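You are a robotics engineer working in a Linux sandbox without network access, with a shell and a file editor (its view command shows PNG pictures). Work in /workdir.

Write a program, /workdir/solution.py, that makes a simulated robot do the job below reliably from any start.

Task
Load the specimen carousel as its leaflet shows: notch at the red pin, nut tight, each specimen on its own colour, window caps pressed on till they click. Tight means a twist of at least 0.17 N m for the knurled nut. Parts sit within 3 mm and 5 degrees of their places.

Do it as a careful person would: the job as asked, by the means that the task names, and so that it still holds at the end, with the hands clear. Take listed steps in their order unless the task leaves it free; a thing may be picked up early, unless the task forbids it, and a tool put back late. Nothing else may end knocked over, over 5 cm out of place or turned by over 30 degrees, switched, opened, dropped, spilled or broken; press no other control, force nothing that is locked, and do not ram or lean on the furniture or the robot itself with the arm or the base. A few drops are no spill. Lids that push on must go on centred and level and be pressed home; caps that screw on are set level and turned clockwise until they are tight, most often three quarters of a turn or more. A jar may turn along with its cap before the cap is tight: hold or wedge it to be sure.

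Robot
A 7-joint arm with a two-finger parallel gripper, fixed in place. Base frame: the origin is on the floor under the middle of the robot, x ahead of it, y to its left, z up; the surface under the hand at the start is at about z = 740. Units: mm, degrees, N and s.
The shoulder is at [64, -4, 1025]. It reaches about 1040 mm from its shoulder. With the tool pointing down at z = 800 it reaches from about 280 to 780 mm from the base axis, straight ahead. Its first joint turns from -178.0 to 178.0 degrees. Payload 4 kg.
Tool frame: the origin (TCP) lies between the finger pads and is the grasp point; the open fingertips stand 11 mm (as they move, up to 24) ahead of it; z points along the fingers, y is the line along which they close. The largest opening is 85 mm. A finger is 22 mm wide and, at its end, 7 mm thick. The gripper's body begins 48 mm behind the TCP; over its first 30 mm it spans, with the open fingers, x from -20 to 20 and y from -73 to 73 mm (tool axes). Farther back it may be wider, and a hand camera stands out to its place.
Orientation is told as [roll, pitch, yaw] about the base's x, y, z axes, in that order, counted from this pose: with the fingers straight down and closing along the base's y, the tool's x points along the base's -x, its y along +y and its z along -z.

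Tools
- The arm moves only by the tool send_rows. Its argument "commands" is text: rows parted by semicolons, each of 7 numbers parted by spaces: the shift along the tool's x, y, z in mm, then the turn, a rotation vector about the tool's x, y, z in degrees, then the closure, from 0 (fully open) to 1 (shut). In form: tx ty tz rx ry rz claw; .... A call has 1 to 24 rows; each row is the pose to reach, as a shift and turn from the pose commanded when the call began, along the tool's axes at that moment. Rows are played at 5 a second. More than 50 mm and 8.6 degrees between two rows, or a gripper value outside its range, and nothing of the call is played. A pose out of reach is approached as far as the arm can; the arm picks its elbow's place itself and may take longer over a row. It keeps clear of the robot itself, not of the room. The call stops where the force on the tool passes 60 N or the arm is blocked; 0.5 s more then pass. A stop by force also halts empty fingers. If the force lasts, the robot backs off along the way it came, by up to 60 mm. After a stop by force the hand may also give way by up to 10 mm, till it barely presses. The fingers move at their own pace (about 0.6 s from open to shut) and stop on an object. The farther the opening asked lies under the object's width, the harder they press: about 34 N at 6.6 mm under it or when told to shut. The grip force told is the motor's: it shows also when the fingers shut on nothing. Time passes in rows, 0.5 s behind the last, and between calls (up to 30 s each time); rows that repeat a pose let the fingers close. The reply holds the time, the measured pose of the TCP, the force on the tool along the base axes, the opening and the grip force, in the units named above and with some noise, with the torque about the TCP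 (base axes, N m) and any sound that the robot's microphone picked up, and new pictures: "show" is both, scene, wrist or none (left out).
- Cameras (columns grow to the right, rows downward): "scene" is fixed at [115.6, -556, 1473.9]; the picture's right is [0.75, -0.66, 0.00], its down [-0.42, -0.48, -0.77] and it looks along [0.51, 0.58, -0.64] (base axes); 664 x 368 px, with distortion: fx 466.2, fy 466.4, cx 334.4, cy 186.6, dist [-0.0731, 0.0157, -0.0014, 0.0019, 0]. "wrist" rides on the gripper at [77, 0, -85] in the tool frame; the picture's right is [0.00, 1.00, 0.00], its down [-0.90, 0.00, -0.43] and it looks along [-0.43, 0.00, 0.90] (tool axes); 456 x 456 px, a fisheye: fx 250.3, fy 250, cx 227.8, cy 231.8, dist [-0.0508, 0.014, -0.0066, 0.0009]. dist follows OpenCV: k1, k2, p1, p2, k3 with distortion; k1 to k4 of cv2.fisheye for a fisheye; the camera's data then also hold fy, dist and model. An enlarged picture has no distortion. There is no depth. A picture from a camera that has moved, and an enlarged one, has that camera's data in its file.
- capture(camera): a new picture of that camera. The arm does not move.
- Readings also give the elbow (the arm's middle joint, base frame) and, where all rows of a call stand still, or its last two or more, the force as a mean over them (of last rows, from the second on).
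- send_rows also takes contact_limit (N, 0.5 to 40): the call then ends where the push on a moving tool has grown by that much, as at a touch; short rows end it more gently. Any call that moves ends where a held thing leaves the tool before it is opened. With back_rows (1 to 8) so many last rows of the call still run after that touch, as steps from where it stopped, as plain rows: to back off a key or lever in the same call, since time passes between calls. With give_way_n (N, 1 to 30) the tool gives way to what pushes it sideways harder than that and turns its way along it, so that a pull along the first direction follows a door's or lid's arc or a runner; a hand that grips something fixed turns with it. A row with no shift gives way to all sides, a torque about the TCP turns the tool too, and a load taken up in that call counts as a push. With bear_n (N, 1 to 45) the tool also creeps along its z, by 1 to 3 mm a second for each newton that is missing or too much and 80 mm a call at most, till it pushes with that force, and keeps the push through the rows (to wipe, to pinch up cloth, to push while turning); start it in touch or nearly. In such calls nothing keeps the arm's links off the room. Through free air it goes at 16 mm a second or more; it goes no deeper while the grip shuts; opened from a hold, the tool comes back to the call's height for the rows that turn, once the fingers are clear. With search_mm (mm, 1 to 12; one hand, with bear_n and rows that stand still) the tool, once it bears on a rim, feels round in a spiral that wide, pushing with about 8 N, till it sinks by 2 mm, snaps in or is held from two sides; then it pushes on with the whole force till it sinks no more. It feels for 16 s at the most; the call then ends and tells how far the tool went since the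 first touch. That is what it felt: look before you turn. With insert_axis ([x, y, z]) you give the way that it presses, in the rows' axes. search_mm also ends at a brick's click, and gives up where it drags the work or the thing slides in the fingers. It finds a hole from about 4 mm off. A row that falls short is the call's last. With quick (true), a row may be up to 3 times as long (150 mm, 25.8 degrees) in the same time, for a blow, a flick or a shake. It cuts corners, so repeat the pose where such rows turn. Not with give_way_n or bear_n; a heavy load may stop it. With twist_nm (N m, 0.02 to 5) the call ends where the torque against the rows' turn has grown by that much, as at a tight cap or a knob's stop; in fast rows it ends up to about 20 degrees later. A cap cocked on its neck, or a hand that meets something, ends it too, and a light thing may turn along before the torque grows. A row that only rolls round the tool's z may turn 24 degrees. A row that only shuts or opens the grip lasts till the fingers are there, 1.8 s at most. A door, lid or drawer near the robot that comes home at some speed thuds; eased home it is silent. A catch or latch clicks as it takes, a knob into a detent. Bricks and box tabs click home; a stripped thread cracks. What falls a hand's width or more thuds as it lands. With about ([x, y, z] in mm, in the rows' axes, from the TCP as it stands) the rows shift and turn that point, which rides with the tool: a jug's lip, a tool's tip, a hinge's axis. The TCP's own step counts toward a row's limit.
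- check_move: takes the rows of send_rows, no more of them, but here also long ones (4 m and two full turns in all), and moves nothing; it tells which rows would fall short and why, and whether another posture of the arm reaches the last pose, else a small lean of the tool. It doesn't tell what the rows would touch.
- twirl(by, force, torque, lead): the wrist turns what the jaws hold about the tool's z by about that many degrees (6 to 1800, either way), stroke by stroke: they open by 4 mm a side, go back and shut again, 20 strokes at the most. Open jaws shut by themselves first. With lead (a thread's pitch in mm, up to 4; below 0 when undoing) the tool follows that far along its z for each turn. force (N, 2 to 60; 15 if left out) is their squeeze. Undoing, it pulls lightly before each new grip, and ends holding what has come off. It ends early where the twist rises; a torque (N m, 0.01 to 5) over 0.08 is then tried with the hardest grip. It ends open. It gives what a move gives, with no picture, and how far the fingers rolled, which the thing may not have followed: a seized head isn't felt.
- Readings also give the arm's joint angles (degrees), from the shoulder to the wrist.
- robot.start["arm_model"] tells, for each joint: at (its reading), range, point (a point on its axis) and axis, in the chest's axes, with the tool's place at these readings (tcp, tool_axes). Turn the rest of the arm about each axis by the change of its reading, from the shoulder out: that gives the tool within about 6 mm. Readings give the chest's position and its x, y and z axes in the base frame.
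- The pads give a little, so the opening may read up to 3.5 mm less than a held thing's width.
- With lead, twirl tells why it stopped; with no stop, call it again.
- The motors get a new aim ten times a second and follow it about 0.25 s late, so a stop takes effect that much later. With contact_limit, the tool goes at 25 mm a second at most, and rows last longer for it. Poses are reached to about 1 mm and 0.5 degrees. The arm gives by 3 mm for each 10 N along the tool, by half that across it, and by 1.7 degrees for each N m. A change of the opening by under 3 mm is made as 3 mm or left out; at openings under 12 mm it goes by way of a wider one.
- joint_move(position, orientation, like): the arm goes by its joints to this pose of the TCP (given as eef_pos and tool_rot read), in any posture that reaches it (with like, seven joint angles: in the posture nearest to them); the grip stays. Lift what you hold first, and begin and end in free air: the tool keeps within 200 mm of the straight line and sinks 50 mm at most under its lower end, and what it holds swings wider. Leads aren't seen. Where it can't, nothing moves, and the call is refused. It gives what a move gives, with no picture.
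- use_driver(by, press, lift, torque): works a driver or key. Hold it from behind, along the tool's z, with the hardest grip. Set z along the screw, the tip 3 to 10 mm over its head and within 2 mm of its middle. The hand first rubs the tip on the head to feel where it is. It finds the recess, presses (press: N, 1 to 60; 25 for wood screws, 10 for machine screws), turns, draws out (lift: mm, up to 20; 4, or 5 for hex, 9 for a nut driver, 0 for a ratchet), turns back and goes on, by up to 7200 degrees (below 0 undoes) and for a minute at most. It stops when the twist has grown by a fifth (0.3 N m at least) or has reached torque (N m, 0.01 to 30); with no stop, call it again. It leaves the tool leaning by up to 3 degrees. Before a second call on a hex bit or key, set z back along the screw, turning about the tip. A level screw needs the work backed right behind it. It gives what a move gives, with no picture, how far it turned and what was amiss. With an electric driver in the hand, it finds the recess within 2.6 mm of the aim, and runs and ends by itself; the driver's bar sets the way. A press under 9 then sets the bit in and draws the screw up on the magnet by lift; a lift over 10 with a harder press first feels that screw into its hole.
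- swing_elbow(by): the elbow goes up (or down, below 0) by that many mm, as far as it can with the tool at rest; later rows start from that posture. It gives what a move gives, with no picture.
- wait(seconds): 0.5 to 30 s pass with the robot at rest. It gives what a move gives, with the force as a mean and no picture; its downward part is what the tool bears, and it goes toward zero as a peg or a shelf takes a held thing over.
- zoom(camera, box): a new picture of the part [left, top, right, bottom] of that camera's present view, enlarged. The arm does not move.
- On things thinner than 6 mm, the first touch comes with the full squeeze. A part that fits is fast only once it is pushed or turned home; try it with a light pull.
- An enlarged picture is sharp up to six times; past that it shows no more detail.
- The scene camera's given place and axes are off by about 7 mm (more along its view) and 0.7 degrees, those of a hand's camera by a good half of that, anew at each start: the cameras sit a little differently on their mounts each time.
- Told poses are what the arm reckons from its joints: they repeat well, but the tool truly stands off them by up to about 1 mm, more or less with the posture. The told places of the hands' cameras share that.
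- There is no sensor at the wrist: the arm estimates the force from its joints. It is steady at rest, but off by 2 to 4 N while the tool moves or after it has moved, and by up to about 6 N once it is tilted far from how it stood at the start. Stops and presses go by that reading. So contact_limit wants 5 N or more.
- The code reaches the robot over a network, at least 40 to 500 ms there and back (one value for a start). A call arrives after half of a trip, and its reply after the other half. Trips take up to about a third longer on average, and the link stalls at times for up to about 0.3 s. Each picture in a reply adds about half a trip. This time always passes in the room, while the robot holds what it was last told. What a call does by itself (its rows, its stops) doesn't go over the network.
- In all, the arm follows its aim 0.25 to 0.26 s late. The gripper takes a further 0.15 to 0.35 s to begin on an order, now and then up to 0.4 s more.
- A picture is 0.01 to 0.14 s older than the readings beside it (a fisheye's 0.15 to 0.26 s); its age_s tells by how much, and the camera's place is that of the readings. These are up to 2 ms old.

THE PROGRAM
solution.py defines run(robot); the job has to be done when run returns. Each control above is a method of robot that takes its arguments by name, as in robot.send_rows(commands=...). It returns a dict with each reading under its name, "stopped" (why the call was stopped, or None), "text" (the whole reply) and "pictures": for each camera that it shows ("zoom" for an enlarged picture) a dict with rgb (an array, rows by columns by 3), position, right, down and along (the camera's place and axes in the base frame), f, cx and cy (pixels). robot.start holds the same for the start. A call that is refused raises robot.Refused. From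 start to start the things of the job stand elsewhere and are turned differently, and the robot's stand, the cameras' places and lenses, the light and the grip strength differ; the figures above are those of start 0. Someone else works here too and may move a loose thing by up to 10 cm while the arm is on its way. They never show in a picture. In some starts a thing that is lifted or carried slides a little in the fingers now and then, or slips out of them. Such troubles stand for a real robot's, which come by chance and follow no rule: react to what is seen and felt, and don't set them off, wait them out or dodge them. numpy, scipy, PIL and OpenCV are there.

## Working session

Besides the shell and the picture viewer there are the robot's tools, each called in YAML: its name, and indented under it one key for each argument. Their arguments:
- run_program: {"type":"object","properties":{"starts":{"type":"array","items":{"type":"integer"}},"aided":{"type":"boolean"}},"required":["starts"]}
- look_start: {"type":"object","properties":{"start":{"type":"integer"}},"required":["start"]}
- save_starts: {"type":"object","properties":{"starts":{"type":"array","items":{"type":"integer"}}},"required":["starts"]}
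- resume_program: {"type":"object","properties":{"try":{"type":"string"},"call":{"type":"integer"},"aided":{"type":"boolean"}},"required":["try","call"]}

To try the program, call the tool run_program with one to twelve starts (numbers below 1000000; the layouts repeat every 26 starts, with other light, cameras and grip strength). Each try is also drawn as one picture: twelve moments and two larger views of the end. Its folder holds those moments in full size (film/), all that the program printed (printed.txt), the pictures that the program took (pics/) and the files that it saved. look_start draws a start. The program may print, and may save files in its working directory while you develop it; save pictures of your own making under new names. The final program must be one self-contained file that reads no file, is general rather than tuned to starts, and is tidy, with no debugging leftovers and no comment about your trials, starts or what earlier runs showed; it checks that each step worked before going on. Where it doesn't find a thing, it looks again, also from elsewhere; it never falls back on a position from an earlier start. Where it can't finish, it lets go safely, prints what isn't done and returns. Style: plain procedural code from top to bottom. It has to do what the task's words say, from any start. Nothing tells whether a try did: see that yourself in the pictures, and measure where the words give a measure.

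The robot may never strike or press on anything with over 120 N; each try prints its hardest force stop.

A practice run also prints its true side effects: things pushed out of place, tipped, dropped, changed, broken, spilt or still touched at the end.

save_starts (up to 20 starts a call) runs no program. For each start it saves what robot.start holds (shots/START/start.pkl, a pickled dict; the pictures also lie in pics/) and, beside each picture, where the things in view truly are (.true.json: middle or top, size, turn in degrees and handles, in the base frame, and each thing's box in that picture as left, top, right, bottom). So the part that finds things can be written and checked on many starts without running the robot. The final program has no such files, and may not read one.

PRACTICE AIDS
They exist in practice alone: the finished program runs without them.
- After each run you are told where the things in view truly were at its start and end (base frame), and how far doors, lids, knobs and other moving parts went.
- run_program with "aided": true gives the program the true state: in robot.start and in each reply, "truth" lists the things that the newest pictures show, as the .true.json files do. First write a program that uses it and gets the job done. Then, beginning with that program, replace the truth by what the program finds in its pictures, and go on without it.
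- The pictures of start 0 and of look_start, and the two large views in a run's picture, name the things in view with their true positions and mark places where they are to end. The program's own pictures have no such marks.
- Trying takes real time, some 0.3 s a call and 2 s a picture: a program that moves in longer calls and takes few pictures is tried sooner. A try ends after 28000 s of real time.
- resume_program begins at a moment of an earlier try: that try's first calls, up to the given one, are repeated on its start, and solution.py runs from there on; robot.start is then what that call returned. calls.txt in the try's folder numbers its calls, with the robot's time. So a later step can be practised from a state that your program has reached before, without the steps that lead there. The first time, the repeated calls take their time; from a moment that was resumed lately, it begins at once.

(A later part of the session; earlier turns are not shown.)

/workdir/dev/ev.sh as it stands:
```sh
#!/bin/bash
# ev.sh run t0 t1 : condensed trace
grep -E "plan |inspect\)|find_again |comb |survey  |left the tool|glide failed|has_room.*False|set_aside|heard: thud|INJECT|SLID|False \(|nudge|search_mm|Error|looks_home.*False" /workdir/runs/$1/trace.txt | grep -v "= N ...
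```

```bash
cd /workdir && dev/ev.sh 012_start4 520 2000 190; echo ======; dev/ev.sh 012_start35 150 2000 190
```

```text
 528.9 plan 4.5 goal(final=True entry=18.0 drop=0.0 b[19.9 34.2 33.1] tilt 0.0@-175) pitch 10 inhand [-0. 0. 23.] j [-14. 65. 0. 45. 0. 59. -1.] [-4. 47. 0. 79. -7. 45. 33.]
 538.5 #206 send_rows {} p [769.1, -178.5, 814.4] F [-0.3, 0.2, 0.4] open 0.0 q [-14, 64, 2, 43, -2, 63, 0] stopped in row 4: the held thing left the tool
 540.0 glide failed #206 ([ 769.2 -178.1 814.6] lean 10) ([ 769.1 -178.5 814.4] lean 10) [-13.6, 63.6, 1.7, 43.4, -1.6, 63.0, -0.3] stopped in row 4: the held thing left the tool
 540.0 = False (pick) 
 540.0 find_again <cap brass 0.20 b[ 121.7 -127.9 29.7] tilt 0.0@99 err[ 1.1 -0.6 29.7] ttilt 0> False
 546.5 = <cap brass 0.20 b[ 121.5 -127.1 -0. ] tilt 0.0@49 err[1. 0.2 0. ] ttilt 0> (inspect) 
 546.5 survey
 564.4 plan 4.5 goal(final=True entry=18.0 drop=0.0 b[19.9 34.2 33.1] tilt 0.0@-175) pitch 10 inhand [-0. 0. 23.] j [-14. 65. 0. 45. 0. 59. -1.] [-4. 47. 0. 79. -7. 45. 33.]
 597.2 glide failed #238 ([673.4 -16.3 873.9] lean 0) ([673.3 -15.8 854.9] lean 0) [-12.8, 53.3, -25.4, 62.7, 21.8, 68.0, 47.8] None
 605.1 plan 9.1 goal(final=True entry=18.0 drop=0.0 b[-40.8 0.2 33. ] tilt 0.0@167) pitch 20 inhand [-7.5 0. 23. ] j [-23. 74. 0. 31. 17. 64. -58.] [ 1. 39. 0. 102. 26. 24. -54.]
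 622.2 INJECT b[-81.2 -40. 54.3] tilt 1.1@-42
 626.2 = False (put) 
 626.2 find_again <cap brass 0.19 b[-81. -40.2 78.7] tilt 0.6@-67 err[72.5 -3.7 83.7] ttilt 90> False
 633.5 survey
 675.7 = <cap brass 0.15 b[-163.1 -37.7 4.7] tilt 90.0@0 err[ 0.3 -0.1 -0.3] ttilt 90> (inspect) 
 675.7 plan 4.8 goal(final=True entry=18.0 drop=0.0 b[ 19.1 -34.7 33. ] tilt 0.0@167) pitch 10 inhand [ 0. -0. 23.] j [-22. 73. 0. 27. 0. 69. -3.] [ -6. 47. 0. 79. 5. 44. -23.]
 709.7 #299 send_rows {} p [673.4, -85.8, 844.8] F [-0.3, -0.4, -0.8] open 22.3 q [-7, 52, 3, 62, -3, 66, -51] stopped in row 4: the held thing left the tool
 710.8 glide failed #299 ([674.4 -85.6 874.2] lean 0) ([673.4 -85.8 844.8] lean 0) [-6.6, 52.2, 3.3, 61.8, -2.8, 66.2, -51.3] stopped in row 4: the held thing left the tool
 718.0 plan 15.7 goal(final=False entry=0.0 drop=3 b[ 20. 200. 3.] tilt 0.0@-136) pitch 60 inhand [-2.5 0. 21. ] j [-8. 60. 0. 68. 4. 82. 7.] [ 13. 58. 0. 124. 1. -62. 0.]
 753.3 find_again <cap brass 0.15 b[ 20. 200. -0.] tilt 0.0@-136 err[ 1.1 1.4 -0. ] ttilt 0> True
 760.0 = <cap brass 0.27 b[ 20. 198.6 0. ] tilt 0.0@105 err[ 1.2 0. -0. ] ttilt 0> (inspect) 
 760.0 plan 1.5 goal(final=True entry=18.0 drop=0.0 b[-39.3 0.2 32.9] tilt 0.0@174) pitch 0 inhand [ 0. 0. 22.] j [14. 58. 0. 61. 0. 61. 1.] [ -5. 46. 0. 81. 0. 53. -41.]
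 768.0 #327 send_rows {} p [676.2, 148.8, 815.1] F [1.0, 0.8, -1.1] open 0.0 q [12, 56, -2, 59, 2, 64, 0] stopped in row 4: the held thing left the tool
 769.2 glide failed #327 ([675.6 148.8 814. ] lean 0) ([676.2 148.8 815.1] lean 0) [12.4, 56.2, -2.5, 59.3, 2.3, 64.4, 0.4] stopped in row 4: the held thing left the tool
 769.2 = False (pick) 
 769.2 find_again <cap brass 0.27 b[ 20.6 199.2 30.4] tilt 0.1@-165 err[ 0.7 0.7 30.4] ttilt 0> False
 774.3 = <cap brass 0.34 b[ 20.5 198.7 -0. ] tilt 0.0@91 err[ 0.7 0.1 -0. ] ttilt 0> (inspect) 
 774.3 survey
 792.1 plan 1.5 goal(final=True entry=18.0 drop=0.0 b[-39.3 0.2 32.9] tilt 0.0@174) pitch 0 inhand [ 0. 0. 22.] j [14. 58. 0. 61. 0. 61. 1.] [ -5. 46. 0. 81. 0. 53. -41.]
 826.6 glide failed #360 ([612.8 -50.8 874.2] lean 0) ([612.8 -50.4 855.9] lean 0) [-9.4, 43.6, -7.0, 78.5, 5.3, 58.2, 0.9] None
 834.6 plan 4.1 goal(final=True entry=7.0 drop=0.0 b[41.6 10.5 33.9] tilt 0.0@169) pitch 0 inhand [ 0. 0. 22.] j [-30. 55. 0. 68. -0. 57. -0.] [ -4. 56. 0. 58. 0. 66. -37.]
 863.7 plan 15.6 goal(final=True entry=7.0 drop=0.0 b[ 41.4 -10.8 34. ] tilt 0.0@137) pitch 10 inhand [-0. 0. 24.] j [-40. 46. 0. 93. -10. 33. 43.] [-10. 53. 0. 65. -11. 59. 75.]
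 900.5 plan 6.8 goal(final=True entry=7.0 drop=0.0 b[-12.3 46.7 33.9] tilt 0.0@95) pitch 0 inhand [-7.5 0. 22. ] j [-39. 55. 0. 71. -0. 54. -51.] [ 0. 49. 0. 75. 0. 57. 104.]
 920.4 INJECT b[-19.2 47.6 58.1] tilt 0.5@-89
 924.1 = False (put) 
 924.1 find_again <stub white 0.05 b[-19.6 48.1 82.8] tilt 0.5@-89 err[-0.2 -1.1 23.8] ttilt 3> False
 940.9 survey
 980.5 = <stub white 0.20 b[-104.9 89.1 18. ] tilt 180.0@42 err[-85. 40.9 -59. ] ttilt 3> (inspect) 
 980.5 plan 4.2 goal(final=True entry=7.0 drop=0.0 b[-33.9 34.3 33.9] tilt 0.0@95) pitch 0 inhand [ 0. 0. 22.] j [-15. 56. 0. 65. -0. 59. -0.] [-2. 46. 0. 79. 0. 54. 56.]
 1010.8 plan 4.2 goal(final=True entry=7.0 drop=0.0 b[-34.3 -35. 33.9] tilt 0.0@102) pitch 0 inhand [ 0. 0. 22.] j [-35. 70. 0. 35. 0. 74. 0.] [ -9. 47. 0. 78. 0. 55. -52.]
 1027.1 INJECT b[-36.7 -40.6 56.4] tilt 0.2@147
 1030.6 = False (put) 
 1030.6 find_again <stub yellow 0.19 b[-37. -40.9 80.1] tilt 0.2@147 err[ -2.6 -73.8 46.1] ttilt 0> False
 1036.3 survey
 1078.3 = <stub yellow 0.16 b[-129. -59.3 6.3] tilt 90.0@-88 err[ 0.6 -0.2 0.3] ttilt 90> (inspect) 
 1078.3 plan 4.0 goal(final=True entry=7.0 drop=0.0 b[-12.7 -47.4 33.9] tilt 0.0@102) pitch 0 inhand [ 0. 0. 22.] j [-11. 67. 0. 40. -0. 73. 1.] [-10. 50. 0. 72. 0. 58. 9.]
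 1109.1 plan 54.8 goal(final=False entry=0.0 drop=11 b[-212.4 8.6 5.4] tilt 90.0@-107) pitch 135 inhand [-7.5 -0. 23. ] j [ 26. 47. 0. 132. -52. -44. 1.] [22. 55. 0. 99. 38. 64. 23.]
 1145.3 find_again <stub white 0.20 b[-212.4 8.6 -5.6] tilt 90.0@-107 err[-3.1 -9.9 0.4] ttilt 90> True
 1162.8 = <stub white 0.08 b[-208.1 19. -5.7] tilt 90.0@-108 err[1.3 0.4 0.3] ttilt 90> (inspect) 
 1162.8 plan 30.4 goal(final=True entry=7.0 drop=0.0 b[-12. 45.4 34. ] tilt 0.0@91) pitch 45 inhand [ 5. 0. 23.] j [-40. 51. 0. 114. -56. 52. -17.] [ 23. 61. 0. 69. 45. 73. -130.]
 1204.3 hold shift [0.61, -0.74, 2.84] turn [-0.2 14.7 -0.3] share 0.97 err[ 1.5 -2.2 -0.7] ttilt 1 SLID
 1207.8 #547 send_rows {'bear_n': 14, 'search_mm': 4, 'insert_axis': [-0.5015, 0.006, 0.8651]} p [639.6, 20.4, 817.4] F [-1.2, 1.5, 0.6] open 12.5 q [38, 60, 42, 74, -4, 59, -96] the tool we
 1224.2 looks_home seat(stub white) [v551 v553] -> False 
 1224.2 = False (confirm) 
 1224.2 find_again <stub white 0.08 b[-12.5 45.5 34. ] tilt 0.0@96 err[22.9 12.3 -0. ] ttilt 0> False
 1237.8 = <stub white 0.21 b[-12.1 45.1 41.1] tilt 177.5@121 err[ 23. 12.3 -10.9] ttilt 0> (inspect) 
 1237.8 survey
 1271.8 = <stub white 0.22 b[-12. 45.2 40.7] tilt 178.1@95 err[ 23.3 12.3 -11.3] ttilt 0> (inspect) 
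 1271.8 plan 60.0 None
 1271.8 plan 60.0 None
 1271.8 plan 23.1 goal(final=True entry=7.0 drop=0.0 b[-33.8 -34.9 34. ] tilt 0.0@96) pitch 30 inhand [-7.5 0. 22. ] j [-40. 72. 0. 62. -40. 94. 149.] [-25. 43. 0. 99. -50. 38. -70.]
 1338.3 plan 60.0 None
 1338.3 plan 60.0 None
======
 155.0 = <stub orange 0.15 b[-121.8 -282.2 0. ] tilt 0.0@118 err[-0. -0.6 0. ] ttilt 0> (inspect) 
 155.0 plan 2.2 goal(final=True entry=31.0 drop=0.0 b[-1.8 0.5 28. ] tilt 0.0@-153) pitch 0 inhand [ 0. 0. 20.8] j [18. 65. 0. 44. -0. 71. 2.] [-0. 51. 0. 71. -0. 58. -5.]
 160.7 = False (pick) 
 160.7 find_again <plate steel 0.09 b[ 50.1 215.5 0. ] tilt 0.0@-137 err[ 25.5 -17.1 0.5] ttilt 0> False
 169.4 survey
 197.8 = <plate steel 0.13 b[ 24.7 231.8 -0. ] tilt 0.0@-143 err[ 0.1 -0.8 0.5] ttilt 0> (inspect) 
 197.8 plan 2.2 goal(final=True entry=31.0 drop=0.0 b[-1.8 0.5 28. ] tilt 0.0@-153) pitch 0 inhand [ 0. 0. 20.8] j [20. 62. 0. 51. -0. 67. 4.] [-0. 51. 0. 71. -0. 58. 0.]
 212.0 hold shift [-0.02, 0.67, 3.81] turn [-0. 0.5 0.1] share 0.88 err[ 0.4 -0.2 -0.7] ttilt 0 SLID
 238.2 plan 1.1 goal(final=True entry=3.0 drop=0.0 b[-1.3 0.4 56.1] tilt 0.0@-152) pitch 0 inhand [ 0. 0. 16.7] j [ 9. 56. 0. 67. 0. 57. 1.] [-0. 49. 0. 70. -0. 61. -0.]
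 487.9 plan 2.8 goal(final=True entry=5.5 drop=0.0 b[18.9 35.4 33. ] tilt 0.0@174) pitch 0 inhand [ 0. 0. 23.6] j [26. 51. 0. 77. -0. 52. -1.] [ 3. 53. 0. 65. 0. 62. 27.]
 518.4 plan 2.7 goal(final=True entry=5.5 drop=0.0 b[ 18.1 -33.9 32.9] tilt 0.0@164) pitch 0 inhand [ 0. 0. 23.6] j [13. 47. 0. 87. 0. 46. 2.] [-3. 53. 0. 65. 0. 62. -2.]
 546.6 plan 2.8 goal(final=True entry=5.5 drop=0.0 b[-41.4 1.2 33.1] tilt 0.0@163) pitch 0 inhand [ 0. 0. 23.6] j [ 27. 45. 0. 96. 0. 40. -27.] [-0. 46. 0. 81. 0. 53. -0.]
 560.9 INJECT b[-76.2 15.8 50.4] tilt 0.1@135
 565.0 = False (put) 
 565.0 find_again <mount black 0.09 b[-75.9 16. 74.1] tilt 0.1@135 err[-94.9 -19.4 41.1] ttilt 0> False
 572.4 survey
 605.1 = <mount black 0.08 b[-213.7 15.8 -12. ] tilt 0.0@179 err[ 0.4 -0.5 -0. ] ttilt 0> (inspect) 
 605.1 plan 2.7 goal(final=True entry=5.5 drop=0.0 b[-41.4 1.2 33.1] tilt 0.0@163) pitch 0 inhand [ 0. 0. 23.6] j [ 2. 36. 0. 119. 0. 25. -2.] [-0. 46. 0. 81. 0. 53. -0.]
 635.4 plan 1.6 goal(final=True entry=18.0 drop=0.0 b[18.7 35.4 33. ] tilt 0.0@160) pitch 0 inhand [ 0. 0. 22.] j [-4. 68. 0. 38. 0. 74. -1.] [ 3. 53. 0. 65. 0. 62. -78.]
 668.1 #254 send_rows {} p [673.7, 34.2, 847.4] F [-2.1, -0.8, -0.8] open 22.3 q [-10, 55, -30, 62, 26, 69, 42] stopped in row 4: the held thing left the tool
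 669.3 glide failed #254 ([674.4 34.4 873.9] lean 0) ([673.7 34.2 847.4] lean 0) [-9.7, 55.3, -30.0, 61.7, 26.1, 69.4, 41.5] stopped in row 4: the held thing left the tool
 677.7 plan 1.5 goal(final=True entry=18.0 drop=0.0 b[-41.5 1.2 33. ] tilt 0.0@154) pitch 0 inhand [ 0. 0. 22.] j [-21. 71. 0. 32. 0. 77. 1.] [-0. 46. 0. 81. 0. 53. 45.]
 712.1 glide failed #276 ([612.8 -0.7 873.8] lean 1) ([612.2 -0.9 856.3] lean 0) [-9.7, 44.3, -17.4, 79.1, 14.5, 58.7, -10.8] None
 720.4 plan 1.6 goal(final=True entry=18.0 drop=0.0 b[ 18.7 -33.9 33. ] tilt 0.0@153) pitch 0 inhand [ 0. 0. 22.] j [-16. 68. 0. 38. 0. 74. 1.] [-3. 53. 0. 65. 0. 62. 73.]
 754.6 #298 send_rows {} p [673.6, -36.5, 850.9] F [-2.2, -0.9, -1.4] open 18.9 q [-4, 51, -1, 63, 1, 66, -57] stopped in row 4: the held thing left the tool
 755.9 glide failed #298 ([673.7 -36.2 873.9] lean 0) ([673.6 -36.5 850.9] lean 0) [-3.9, 51.2, -1.0, 62.9, 1.0, 65.9, -57.2] stopped in row 4: the held thing left the tool
 763.4 plan 4.2 goal(final=True entry=7.0 drop=0.0 b[40.6 11.7 34. ] tilt 0.0@154) pitch 0 inhand [ 0. 0. 22.] j [-28. 43. 0. 100. -0. 37. -27.] [ 1. 56. 0. 59. 0. 66. -36.]
 793.7 plan 8.9 goal(final=True entry=7.0 drop=0.0 b[ 40.3 -10.1 34. ] tilt 0.0@147) pitch 0 inhand [ 0. 0. 21.] j [-31. 49. 0. 83. 0. 49. 1.] [-1. 56. 0. 59. 0. 65. 61.]
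 813.4 has_room ([694.6 -11.1 820.6] lean 0) -> False 
 813.4 = False (put) 
 813.4 set_aside 
 824.6 find_again <stub orange 0.15 b[-212.9 -9.1 -12.2] tilt 0.3@-118 err[ 0.2 -1.4 -0.2] ttilt 1> False
 831.6 = <stub orange 0.13 b[-212.7 -9.1 -12. ] tilt 0.0@176 err[ 0.3 -1.3 -0. ] ttilt 1> (inspect) 
 831.6 survey
 849.7 plan 8.9 goal(final=True entry=7.0 drop=0.0 b[ 40.3 -10.5 34. ] tilt 0.0@148) pitch 0 inhand [ 0. 0. 21.] j [ -2. 36. 0. 119. 0. 26. 2.] [-1. 56. 0. 59. 0. 65. 61.]
 885.4 plan 4.7 goal(final=True entry=7.0 drop=0.0 b[-13.5 47.3 34. ] tilt 0.0@151) pitch 0 inhand [ 0. 0. 23.] j [-21. 56. 0. 66. -0. 58. 1.] [ 5. 49. 0. 74. 0. 57. -5.]
 897.5 #374 send_rows {} p [497.5, 32.0, 829.0] F [-1.5, -0.8, -0.4] open 0.0 q [-13, 36, -25, 105, 22, 43, -31] stopped in row 14: the held thing left the tool
 901.0 glide failed #374 ([640.4 45.8 840.4] lean 0) ([497.5 32. 829. ] lean 0) [-12.9, 36.3, -25.0, 105.1, 21.7, 43.1, -31.4] stopped in row 14: the held thing left the tool
 901.0 = False (put) 
 901.0 find_again <stub white 0.13 b[-156.2 33.2 41.6] tilt 0.3@154 err[ 70.8 -17.1 56.6] ttilt 90> False
 907.9 survey
 944.9 = <stub white 0.07 b[-254.8 86.3 -5.7] tilt 90.0@-133 err[ 0.3 -1.5 0.3] ttilt 90> (inspect) 
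 944.9 plan 9.0 goal(final=True entry=7.0 drop=0.0 b[-35.1 34.9 34. ] tilt 0.0@151) pitch 10 inhand [-7.5 0. 22. ] j [ 9. 70. 0. 37. 2. 63. -10.] [ 1. 42. 0. 89. -9. 40. 40.]
 979.4 plan 4.1 goal(final=True entry=7.0 drop=0.0 b[-13.7 -45.7 34. ] tilt 0.0@156) pitch 0 inhand [ 0. 0. 22.] j [-9. 55. 0. 69. -0. 57. 29.] [-5. 49. 0. 74. 0. 57. 5.]
 991.6 #423 send_rows {} p [640.5, -47.4, 845.5] F [-1.4, -0.2, 0.4] open 0.0 q [-18, 50, -26, 72, 22, 63, -10] stopped in row 6: the held thing left the tool
 993.4 glide failed #423 ([640.8 -47.2 839.7] lean 0) ([640.5 -47.4 845.5] lean 0) [-17.6, 50.3, -26.0, 71.5, 22.3, 63.1, -10.2] stopped in row 6: the held thing left the tool
 993.4 = False (put) 
 993.4 find_again <stub blue 0.15 b[-14. -46. 58.8] tilt 0.1@90 err[-54.9 -36.4 24.8] ttilt 0> False
 997.9 survey
 1046.9 = <stub blue 0.10 b[-12. -94.3 6.4] tilt 90.0@122 err[ 0.2 -0.2 0.4] ttilt 90> (inspect) 
 1046.9 plan 27.0 goal(final=False entry=0.0 drop=0 b[ 28.6 202.8 6.3] tilt 90.0@-162) pitch 90 inhand [ 0. 0. 21.] j [ 13. 34. 0. 127. 0. 19. 35.] [18. 60. 0. 58. -0. 62. -0.]
 1080.8 find_again <stub white 0.07 b[ 28.6 202.8 6.3] tilt 90.0@-162 err[ 0.3 -4.5 0.3] ttilt 90> True
 1095.6 = <stub white 0.08 b[ 27.9 206.1 6.3] tilt 90.0@-162 err[-0.3 -1.2 0.3] ttilt 90> (inspect) 
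 1095.6 plan 19.9 goal(final=True entry=7.0 drop=0.0 b[-13.5 47. 34. ] tilt 0.0@156) pitch 30 inhand [-7.5 -0. 22. ] j [ 19. 58. 0. 121. -1. -60. 0.] [21. 54. 0. 73. 33. 64. 61.]
 1142.9 plan 26.7 goal(final=False entry=0.0 drop=0 b[ 28.6 202.8 6.3] tilt 90.0@-162) pitch 90 inhand [ 0. -0. 21.] j [-26. 42. 0. 105. -0. 33. -7.] [18. 60. 0. 58. -0. 62. -0.]
 1167.0 #499 send_rows {} p [466.3, -197.5, 797.4] F [-1.0, -0.9, -0.5] open 0.0 q [-28, 38, -2, 104, 2, 38, -9] stopped in row 4: the held thing left the tool
 1168.5 glide failed #499 ([ 466.3 -197.2 797.3] lean 0) ([ 466.3 -197.5 797.4] lean 0) [-28.0, 38.2, -2.5, 104.2, 2.0, 37.6, -8.6] stopped in row 4: the held thing left the tool
 1168.5 = False (pick) 
 1168.5 find_again <stub yellow 0.16 b[-176.9 -203. 24.7] tilt 90.0@147 err[-34.6 11.6 30.7] ttilt 90> False
 1175.5 survey
 1229.2 = <stub yellow 0.18 b[-157.7 -213.3 -5.7] tilt 90.0@28 err[ 1.1 -0.4 0.3] ttilt 90> (inspect) 
 1229.2 plan 60.0 None
 1229.2 plan 60.0 None
 1229.2 plan 32.7 goal(final=False entry=0.0 drop=0 b[ 28.6 202.8 6.3] tilt 90.0@-162) pitch 90 inhand [-5. -0. 21.] j [-11. 50. 0. 80. -5. 46. -44.] [18. 61. 0. 56. 0. 63. -0.]
 1281.3 find_again <stub blue 0.10 b[ 28.6 202.8 6.3] tilt 90.0@-162 err[-0.7 -1.5 0.3] ttilt 90> True
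 1301.3 = <stub blue 0.12 b[ 29.3 202.8 6.3] tilt 90.0@-163 err[ 0. -1.3 0.3] ttilt 90> (inspect) 
 1301.3 plan 60.0 None
 1301.3 plan 60.0 None
 1301.3 plan 19.9 goal(final=True entry=7.0 drop=0.0 b[-13.8 -45.9 34. ] tilt 0.0@159) pitch 30 inhand [-7.5 -0. 22. ] j [ 19. 58. 0. 121. -2. -60. 0.] [-22. 54. 0. 73. -33. 64. -61.]
 1364.7 plan 60.0 None
 1364.7 plan 60.0 None
```

```bash
cd /workdir && ls && wc -l src/*.py dev/*.py
```

```text
dev
pics
runs
shots
solution.py
src
start0
   107 src/a_head.py
    94 src/b_kit.py
   118 src/c_arm.py
   131 src/c_map.py
   103 src/d_cam.py
   167 src/e_fit.py
   159 src/f_find.py
   145 src/g_look.py
   106 src/h_plan.py
    73 src/i_seat.py
   172 src/j_hand.py
   118 src/k_main.py
    57 dev/base0.py
     3 dev/build.py
   107 dev/dbg.py
    24 dev/e1.py
    29 dev/e2.py
    19 dev/e3.py
    41 dev/e4.py
    42 dev/e5.py
    18 dev/e6.py
    19 dev/inject.py
    31 dev/lib.py
   106 dev/meas.py
    32 dev/meas2.py
    10 dev/mont.py
    16 dev/rect0.py
    20 dev/side.py
     2 dev/sub.py
    11 dev/t_board.py
    19 dev/t_cal.py
    15 dev/t_cal2.py
    22 dev/t_col.py
    30 dev/t_dims.py
    18 dev/t_hold.py
    17 dev/t_id.py
     6 dev/t_lag.py
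     8 dev/t_lay.py
    18 dev/t_lf.py
    16 dev/t_p2.py
    36 dev/t_plan.py
     7 dev/t_post.py
    19 dev/t_rec.py
     8 dev/t_route.py
    11 dev/t_sv.py
    13 dev/v1.py
    12 dev/v2.py
    12 dev/v3.py
    10 dev/v4.py
    16 dev/v5.py
  2393 total
```

```bash
cd /workdir && cat src/a_head.py src/b_kit.py src/c_arm.py src/c_map.py
```

```text
"""Load the specimen carousel: plate, nut, three mounts, three window caps, six stubs.

Units are mm, degrees and N. A pose is a pair (point, rotation matrix) in the base frame.
A part's own frame has its origin at the middle of its foot and z along its axis, upright.
"""
from types import SimpleNamespace

import cv2
import numpy as np
from scipy.ndimage import maximum_filter1d
from scipy.optimize import linear_sum_assignment
from scipy.spatial.transform import Rotation

UP = np.array([0.0, 0.0, 1.0])
FINGERS_DOWN = np.diag([-1.0, 1.0, -1.0])
CAMERA_AT = np.array([77.0, 0.0, -85.0])
CAMERA_AXES = np.array([[0.0, 1.0, 0.0], [-0.903, 0.0, -0.43], [-0.43, 0.0, 0.903]]).T
MOUNT_PLAY = np.array([4.0, 4.0, 8.0, 0.5, 0.5, 0.5])
TABLE_Z = 740.0
REST_Z = 1040.0
TIGHT = 0.25
BOARD_HALF = np.array([135.0, 310.0])
BOARD_THICK = 12.0
MAP_X, MAP_Y = np.arange(-450.0, 350.0), np.arange(-580.0, 580.0)


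# ---------------------------------------------------------------- geometry

def turn(vector):
    return Rotation.from_rotvec(vector, degrees=True).as_matrix()


def turn_of(matrix):
    return Rotation.from_matrix(matrix).as_rotvec(degrees=True)


def yaw(angle):
    return turn([0.0, 0.0, angle])


def bearing(vector):
    return np.degrees(np.arctan2(vector[..., 1], vector[..., 0]))


def wrap(angle):
    return (angle + 180.0) % 360.0 - 180.0


def unit(vector):
    return vector / np.linalg.norm(vector, axis=-1, keepdims=True)


def dot(a, b):
    return (a * b).sum(axis=-1)


def angle_between(a, b):
    return np.degrees(np.arccos(np.clip(dot(a, b), -1.0, 1.0)))


def angle_round(axis, a, b):
    return np.degrees(np.arctan2(dot(np.cross(a, b), axis), dot(a, b)))


def polar(radius, angle):
    return radius * np.cos(np.radians(angle)), radius * np.sin(np.radians(angle))


def slanted(heading, tilt):
    """The direction that leans from the vertical by `tilt` toward `heading`."""
    return np.array([*polar(np.sin(np.radians(tilt)), heading), np.cos(np.radians(tilt))])


def ring(radius, z):
    return np.c_[(*polar(radius, np.arange(0.0, 360.0, 12.0)), np.full(30, z))]


def outward(pose, points):
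    """Points of a pose's own frame in the frame that the pose is given in."""
    return np.asarray(points, float) @ pose[1].T + pose[0]


def inward(pose, points):
    return (np.asarray(points, float) - pose[0]) @ pose[1]


def chain(a, b):
    return outward(a, b[0]), a[1] @ b[1]


def inverse(pose):
    return -pose[0] @ pose[1], pose[1].T


def raised(pose, by):
    return pose[0] + by * UP, pose[1]


def is_near(a, b, slack):
    """Whether two poses differ by less than that many mm and degrees."""
    return np.linalg.norm(a[0] - b[0]) < slack and np.linalg.norm(turn_of(a[1].T @ b[1])) < slack


def tool_axes(heading, lean=0.0):
    """Tool with its camera toward `heading` and its fingers leaning that way by `lean`."""
    return yaw(heading + 180.0) @ turn([0.0, lean, 0.0]) @ FINGERS_DOWN

# ---------------------------------------------------------------- the kit

def make_shape(tubes, lines=(), spacing=1.5, loose=False):
    """Edges of a thing made of upright tubes (x, y, radius, bore, bottom, top) and straight lines."""
    points, steps, flanks = [], [], []
    rims = [(x, y, r, z) for x, y, radius, bore, bottom, top in tubes for r in (radius, bore) for z in {bottom, top}]
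    for x, y, r, z in [rim for rim in rims if rim[2] and rims.count(rim) == 1]:
        count = max(12, int(2 * np.pi * r / spacing))
        angles = np.arange(count) * 360.0 / count
        points.append(np.c_[(*polar(r, angles), np.zeros(count))] + [x, y, z])
        steps.append(np.c_[(*polar(2 * np.pi * r / count, angles + 90), np.zeros(count))])
    for x, y, radius, _, bottom, top in tubes:
        count = int((top - bottom) / spacing)
        flanks += [(x, y, radius, bottom + (k + 0.5) * (top - bottom) / count, side)
                   for k in range(count) for side in (-1, 1)]
    for a, b in np.array(lines, float):
        count = int(np.linalg.norm(b - a) / spacing)
        points.append(a + (b - a) * np.linspace(0.05, 0.95, count)[:, None])
        steps.append(np.tile((b - a) / count, (count, 1)))
    return SimpleNamespace(tubes=np.array([t for t in tubes if t[5] > t[4]], float), points=np.vstack(points),
                           steps=np.vstack(steps), flanks=np.array(flanks), spacing=spacing, loose=loose)


def rectangle(x, y, half_x, half_y, z):
    corners = [(x + i * half_x, y + j * half_y, z) for i, j in ((1, 1), (-1, 1), (-1, -1), (1, -1))]
    return list(zip(corners, corners[1:] + corners[:1]))


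def axis_turns():
    """Turns that point an upright axis every way, about 15 degrees apart."""
    turns = [np.eye(3), turn([180.0, 0, 0])]
    for tilt in range(15, 180, 15):
        count = round(24 * np.sin(np.radians(tilt)))
        turns += [turn([*polar(tilt, k * 360 / count), 0]) for k in range(count)]
    return turns


def make_kind(name, width, band, entry, colours, body, tubes, lines=(), spacing=1.5, turns=None):
    """A sort of part.

    The pads hold it `width` apart, anywhere on the `band` of its axis. It sinks into its seat by `entry`.
    Its `body` is drums (x, y, radius, bottom, top); its `tubes` and `lines` are the edges as they show.
    """
    return SimpleNamespace(name=name, width=width, band=band, height=band[1], entry=entry, colours=colours, body=body,
                           radius=max(piece[2] for piece in body), tubes=tubes, turns=turns or axis_turns(),
                           shape=make_shape(tubes, lines, spacing, True))


WELLS = [polar(40.0, a) for a in (60, 180, 300)]
SOCKETS = [polar(43.0, a) for a in (15, -15)] + [polar(48.0, a) for a in (105, 135, 225, 255)]
HOLDERS = [(x, y) for x in (-20.0, -90.0) for y in (-115.0, -175.0, -235.0)]
LABEL = (-123.0, 234.0, 8.0, 57.0)
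NOTCH = rectangle(57.5, 0, 4.5, 5.2, 4.7)[:3]
PLATE_SEAT, NUT_SEAT, WELL_SEAT, SOCKET_SEAT, HOLDER_SEAT, THREAD = 28.0, 21.0, 5.0, 6.0, 1.0, 7.0

BOARD = make_shape([(x, y, 6.0, 1.8, 0, 8) for x, y in HOLDERS], rectangle(0, 0, *BOARD_HALF - 0.5, -0.5), 3.0)
STAND = make_shape([(0, 0, 18, 0, 14, 28), (0, 0, 2.9, 0, 28, 58), (58.5, 0, 3.9, 0, 14, 37)],
                   rectangle(0, 0, 64.55, 44.43, 13.3))
PLATE = make_kind(
    "plate", 22.0, (9.0, 21.0), 31.0, ["steel"],
    [(0, 0, 62, 0, 5), (0, 0, 11, 5, 21)] + [(*at, 14.7, 5, 10.5) for at in WELLS] + [(*at, 5.5, 5, 13) for at in SOCKETS],
    [(0, 0, 62, 0, 0, 4.7), (0, 0, 11, 3.3, 4.7, 20.6)]
    + [tube for at in WELLS for tube in ((*at, 19.7, 0, 4.7, 4.7), (*at, 14.7, 12.7, 4.7, 10.3))]
    + [tube for at in SOCKETS for tube in ((*at, 9.15, 0, 4.7, 4.7), (*at, 5.45, 1.7, 4.7, 12.5))],
    NOTCH, 2.5, [yaw(angle) for angle in range(0, 360, 3)])
NUT = make_kind("nut", 24.0, (6.0, 16.0), 3.0, ["brass"], [(0, 0, 7, 0, 6), (0, 0, 12.1, 6, 16)],
                [(0, 0, 7, 3.25, 0, 6), (0, 0, 12.2, 3.25, 6, 15.8)])
MOUNT = make_kind("mount", 25.0, (0.0, 18.0), 5.5, ["red", "green", "black"], [(0, 0, 12.5, 0, 18)],
                  [(0, 0, 12.38, 0, 0.7, 17.55)])
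CAP = make_kind("cap", 33.2, (0.0, 20.0), 18.0, ["brass"] * 3, [(0, 0, 16.7, 0, 20)],
                [(0, 0, 16.9, 14.9, 0, 19.8), (0, 0, 16.9, 10.6, 19.8, 20.2)])
STUB = make_kind("stub", 12.7, (7.5, 18.0), 7.0, ["purple", "orange", "white", "brown", "yellow", "blue"],
                 [(0, 0, 1.6, 0, 7.5), (0, 0, 6.35, 7.5, 18)],
                 [(0, 0, 1.55, 0, 0.3, 8.2), (0, 0, 6.42, 0, 8.2, 17.8), (0, 0, 4.1, 0, 17.8, 17.8)], spacing=1.0)
KINDS = [PLATE, NUT, MOUNT, CAP, STUB]
FASTENED = ("nut", "cap")
PAINTS = {"table": (104, 125, 99), "board": (79, 80, 77), "steel": (125, 121, 102), "brass": (125, 96, 36),
          "red": (135, 30, 24), "green": (40, 98, 46), "black": (36, 35, 31), "purple": (80, 57, 101),
          "orange": (165, 82, 33), "white": (175, 168, 147), "brown": (80, 51, 30), "yellow": (165, 130, 27),
          "blue": (47, 76, 120)}


def middle_of(kind, pose):
    return outward(pose, kind.height / 2 * UP)


def pose_about(kind, middle, axes):
    return middle - axes[:, 2] * kind.height / 2, axes


def tilt_of(pose):
    return angle_between(pose[1][:, 2], UP)



# ---------------------------------------------------------------- arm

def read(s, reply):
    s.reply = reply
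    s.tool = (np.array(reply["eef_pos"], float),
              Rotation.from_euler("xyz", reply["tool_rot"], degrees=True).as_matrix() @ FINGERS_DOWN)
    s.opening = reply["opening"]
    s.heard += [line for line in reply["text"].splitlines() if line.startswith("heard")]


def measure_arm(s):
    """Shoulder point and link lengths, from the arm's model."""
    model = s.robot.start["arm_model"]
    points = np.array(model["point"])
    s.shoulder = np.array(s.robot.start["chest position"]) + [*points[0, :2], points[1, 2]]
    s.upper_arm = np.linalg.norm(points[3] - points[1])
    s.forearm = np.linalg.norm(points[5] - points[3])
    s.hand = np.linalg.norm(model["tcp"] - points[5])
    s.reach = s.upper_arm + s.forearm - 9.0


def wrist_offset(s, pose):
    return pose[0] - s.hand * pose[1][..., 2] - s.shoulder


def posture(s, pose):
    """The seven joint angles that reach a pose, or a stack of poses, with the elbow up."""
    wrist = wrist_offset(s, pose)
    length = np.linalg.norm(wrist, axis=-1, keepdims=True)
    hinge = unit(np.cross(UP, wrist))
    cosine = np.clip((s.upper_arm ** 2 + length ** 2 - s.forearm ** 2) / (2 * s.upper_arm * length), -1, 1)
    upper = (cosine * wrist + np.sqrt(1 - cosine ** 2) * np.cross(wrist, hinge)) / length
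    fore = unit(wrist - s.upper_arm * upper)
    along, closing = pose[1][..., 2], -pose[1][..., 1]
    knuckle = unit(np.cross(fore, along) + 1e-6 * hinge)
    knuckle *= np.where(dot(knuckle, hinge) < -0.3, -1.0, 1.0)[..., None]
    return np.array([bearing(wrist), angle_between(upper, UP), 0 * length[..., 0], angle_between(upper, fore),
                     -angle_round(fore, hinge, knuckle), angle_round(knuckle, fore, along),
                     -angle_round(along, knuckle, closing)])


def strain(s, pose):
    """0 for an easy posture, growing toward the joints' ends; infinite out of reach."""
    _, _, _, elbow, twist, bend, roll = np.abs(posture(s, pose))
    excess = np.array([roll / 250, (roll - 110) / 15, (twist - 60) / 40, (25 - bend) / 25, (28 - elbow) / 15])
    possible = (np.linalg.norm(wrist_offset(s, pose), axis=-1) < s.reach) & (elbow < 133) & (bend < 108) & (roll < 163)
    return np.where(possible, np.maximum(excess, 0).sum(axis=0), np.inf)


def within_reach(s, pose):
    """The pose, drawn level toward the robot as far as the arm's length demands."""
    wrist = wrist_offset(s, pose)
    level = np.array([*wrist[:2], 0.0])
    over = np.linalg.norm(level) - np.sqrt(max((s.reach - 0.5) ** 2 - wrist[2] ** 2, 1.0))
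    return pose[0] - max(0.0, over) * unit(level), pose[1]


def lean_and_heading(s, pose):
    """Split a tool's turn into a lean and a heading that never wraps through the wrist's end stop."""
    side = np.cross(-UP, pose[1][:, 2])
    lean = side / max(np.linalg.norm(side), 1e-9) * angle_between(-UP, pose[1][:, 2])
    ahead = bearing(wrist_offset(s, pose))
    return lean, ahead + wrap(bearing(turn(-lean) @ pose[1][:, 0]) - ahead)


def between(s, a, b, step=40.0, twist=8.2, count=None):
    """Poses from a (left out) to b, close enough to each other to be rows."""
    (lean_a, heading_a), (lean_b, heading_b) = lean_and_heading(s, a), lean_and_heading(s, b)
    swing = np.linalg.norm(lean_b - lean_a) + abs(heading_b - heading_a)
    count = count or int(max(np.linalg.norm(b[0] - a[0]) / step, swing / twist)) + 1
    return [(a[0] + k * (b[0] - a[0]),
             turn(lean_a + k * (lean_b - lean_a)) @ tool_axes(heading_a + k * (heading_b - heading_a)))
            for k in np.arange(1, count + 1) / count]


def play(s, poses, **options):
    """Send the poses as rows. False if a call was stopped or fell short."""
    poses = [row for a, b in zip([s.aim] + poses, poses) for row in between(s, a, b, 48.0, 8.4)]
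    for first in range(0, len(poses), 24):
        batch = poses[first:first + 24]
        steps = [chain(inverse(s.aim), pose) for pose in batch]
        rows = [" ".join(f"{v:.3f}" for v in [*shift, *turn_of(axes), s.claw]) for shift, axes in steps]
        read(s, s.robot.send_rows(commands="; ".join(rows), **options))
        s.aim = batch[-1]
        if s.reply["stopped"] or not is_near(s.tool, s.aim, 6.0):
            s.aim = s.tool
            return False
    return True


def glide(s, poses):
    """Move through free air. True if the tool arrived."""
    done = play(s, poses)
    s.aim = s.tool
    return done


def set_opening(s, width):
    s.claw = float(np.clip(1.0 - width / 85.0, 0.0, 1.0))


def move_fingers(s, width):
    set_opening(s, width)
    play(s, [s.aim, s.aim])


def swing_to(s, pose):
    """Go by the joints, which also unwinds the wrist and sets the elbow upright."""
    orientation = Rotation.from_matrix(pose[1] @ FINGERS_DOWN).as_euler("xyz", degrees=True)
    try:
        read(s, s.robot.joint_move(position=pose[0].tolist(), orientation=orientation.tolist(),
                                   like=posture(s, pose).round(1).tolist()))
    except s.robot.Refused:
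        return False
    s.aim = s.tool
    return is_near(s.tool, pose, 6.0)

# ---------------------------------------------------------------- keeping clear

def drum(pose, x, y, radius, bottom, top):
    return outward(pose, np.vstack([ring(radius, bottom), ring(radius, top)]) + [x, y, 0])


def brick(pose, x, y, half_x, half_y, bottom, top):
    return outward(pose, [(x + i * half_x, y + j * half_y, z) for i in (-1, 1) for j in (-1, 1) for z in (bottom, top)])


def part_solids(kind, pose):
    return [drum(pose, *piece) for piece in kind.body]


def fixture_solids(s):
    """The corners of each convex piece that stands on the board: red pin, stand, fences and holders."""
    fences = [(69.5, 0, 4.5, 26), (-69.5, 0, 4.5, 26), (0, 49.5, 26, 4.5), (0, -49.5, 26, 4.5)]
    return ([drum(s.stand, 58.5, 0, 4, 14, 40), drum(s.stand, 0, 0, 4, 28, 59), drum(s.stand, 0, 0, 18, 14, 28),
             brick(s.stand, 0, 0, 65, 45, 0, 14)] + [brick(s.stand, *fence, 0, 12) for fence in fences]
            + [drum(s.board, x, y, 6, 0, 8) for x, y in HOLDERS])


def beyond_board(points):
    """How far points of the board's frame lie outside its edge."""
    return (np.abs(points[..., :2]) - BOARD_HALF).max(axis=-1)


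def relief(s, without=None):
    """A map, 1 mm to the cell, of how high everything but one part stands over the board's top."""
    heights = np.clip((MAP_X[:, None] - s.leaflets + 3) * 1.9 - BOARD_THICK, -BOARD_THICK, 260).astype(np.float32)
    solids = [solid for part in s.parts if part is not without for solid in part_solids(part.kind, part.pose)]
    for solid in [brick(s.board, 0, 0, *BOARD_HALF, -BOARD_THICK, 0)] + fixture_solids(s) + solids:
        points = inward(s.board, solid)
        hull = cv2.convexHull(np.round((points[:, 1::-1] - [MAP_Y[0], MAP_X[0]]) * 8).astype(np.int32))
        inside = cv2.fillConvexPoly(np.zeros(heights.shape, np.uint8), hull, 1, shift=3) > 0
        heights[inside] = np.maximum(heights[inside], points[:, 2].max())
    return heights


def grown(heights, margin):
    return cv2.dilate(heights, disc(margin)) + margin


def fingertip(width):
    """How far the fingertips stand ahead of the TCP at an opening."""
    return np.sqrt(57.15 ** 2 - (width / 2 - 5.7) ** 2) - 33.15


def hand_points(width):
    """Points all over the fingers, the gripper, its camera and the wrist, in the tool's frame."""
    tip, half = fingertip(width), width / 2
    boxes = [((-11, half, tip - 38), (11, half + 7, tip), 4.0), ((-7, half + 7, tip - 38), (7, half + 13.5, tip - 6), 5.0),
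             ((-14, 0, tip - 62), (14, half + 35, tip - 38), 9.0), ((-19.5, 0, -102), (19.5, 75, tip - 62), 13.0),
             ((-53, 0, -125), (99, 22, -83), 15.0), ((-40, 0, -170), (80, 46, -125), 24.0),
             ((-45, 0, -320), (45, 45, -170), 32.0)]
    points = []
    for low, high, spacing in boxes:
        ticks = [np.linspace(a, b, int((b - a) / spacing) + 2) for a, b in zip(low, high)]
        grid = np.stack(np.meshgrid(*ticks), -1).reshape(-1, 3)
        points.append(grid[((grid == low) & (grid != 0) | (grid == high)).any(axis=1)])
    return np.vstack([np.vstack(points) * [1, side, 1] for side in (-1, 1)])


def headroom(s, heights, cloud, tools):
    """For a stack of tool poses, how far the cloud's points stay above the map (or each of several maps)."""
    points = cloud @ (tools[1].transpose(0, 2, 1) @ s.board[1]) + inward(s.board, tools[0])[:, None]
    i = np.clip(points[..., 0] - MAP_X[0] + 0.5, 0, len(MAP_X) - 1).astype(int)
    j = np.clip(points[..., 1] - MAP_Y[0] + 0.5, 0, len(MAP_Y) - 1).astype(int)
    return (points[..., 2] - heights[..., i, j]).min(axis=-1)


def stacked(poses):
    return np.array([pose[0] for pose in poses]), np.array([pose[1] for pose in poses])


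def roomy_relief(s):
    """The map with room to spare, also for parts that have not been seen."""
    return np.maximum(grown(relief(s, s.held), 12), 28.0)


def ground_track(s, a, b):
    """Evenly spaced points from a to b; with a load in hand they keep off the stand as far as they can."""
    def track(via):
        corners = np.array([a, [*via[:2], (a[2] + b[2]) / 2], b])
        along = np.r_[0, np.linalg.norm(np.diff(corners, axis=0), axis=1).cumsum()]
        return np.array([np.interp(np.linspace(0, along[-1], 101), along, values) for values in corners.T]).T

    def cost(points):
        over = np.clip((115 - np.linalg.norm((points - s.stand[0])[:, :2], axis=1)) / 40, 0, 1)
        return np.linalg.norm(np.diff(points, axis=0), axis=1).sum() * (1 + 5 * over.mean())

    vias = [(*polar(radius, angle), 0) for radius in (110, 140, 170) for angle in range(0, 360, 15)]
    vias = [outward(s.board, via) for via in vias if s.held and via[0] < 60]
    return min([track(via) for via in [(a + b) / 2] + vias], key=cost)


def route(s, goal):
    """Rows to a pose that rise only where, and as far as, the hand and its load need to stay well clear."""
    load = part_solids(s.held.kind, inverse(s.held.hold)) if s.held else []
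    cloud = np.vstack([hand_points(s.opening), hand_points(max(s.opening, 85.0 * (1.0 - s.claw)))] + load)
    track = ground_track(s, s.aim[0], goal[0])
    length = np.linalg.norm(np.diff(track, axis=0), axis=1).sum()
    count = 4 * max(int(length / (25.0 if s.held else 40.0)) + 1, len(between(s, s.aim, goal)))
    poses = [within_reach(s, (track[round(100 * k / count)], axes))
             for k, (_, axes) in enumerate([s.aim] + between(s, s.aim, goal, count=count))]
    lifts = maximum_filter1d(np.maximum(-headroom(s, roomy_relief(s), cloud, stacked(poses)), 0.0), 9)
    rows = [within_reach(s, raised(pose, lift)) for pose, lift in zip(poses[::4], lifts[::4])]
    return between(s, s.aim, rows[0], 25.0) + rows + between(s, rows[-1], goal, 25.0) + [goal]


def withdraw(s):
    """Go up and back to an easy posture before the board."""
    glide(s, [within_reach(s, pose) for pose in between(s, s.aim, raised(s.aim, max(REST_Z - s.aim[0][2], 0.0)))])
    return swing_to(s, (outward(s.board, [-200, 0, REST_Z - s.board[0][2]]), tool_axes(bearing(s.board[1][:, 0]), 10)))


def grips(s, kind):
    return abs(s.opening - kind.width + 1.0) < 3.5


def travel(s, goal):
    """Bring the tool, and what it holds, to a pose. True if both arrived."""
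    for _ in range(2):
        arrived = glide(s, route(s, goal))
        if s.held and not grips(s, s.held.kind):
            return False
        if arrived:
            return True
        withdraw(s)
    return False
```

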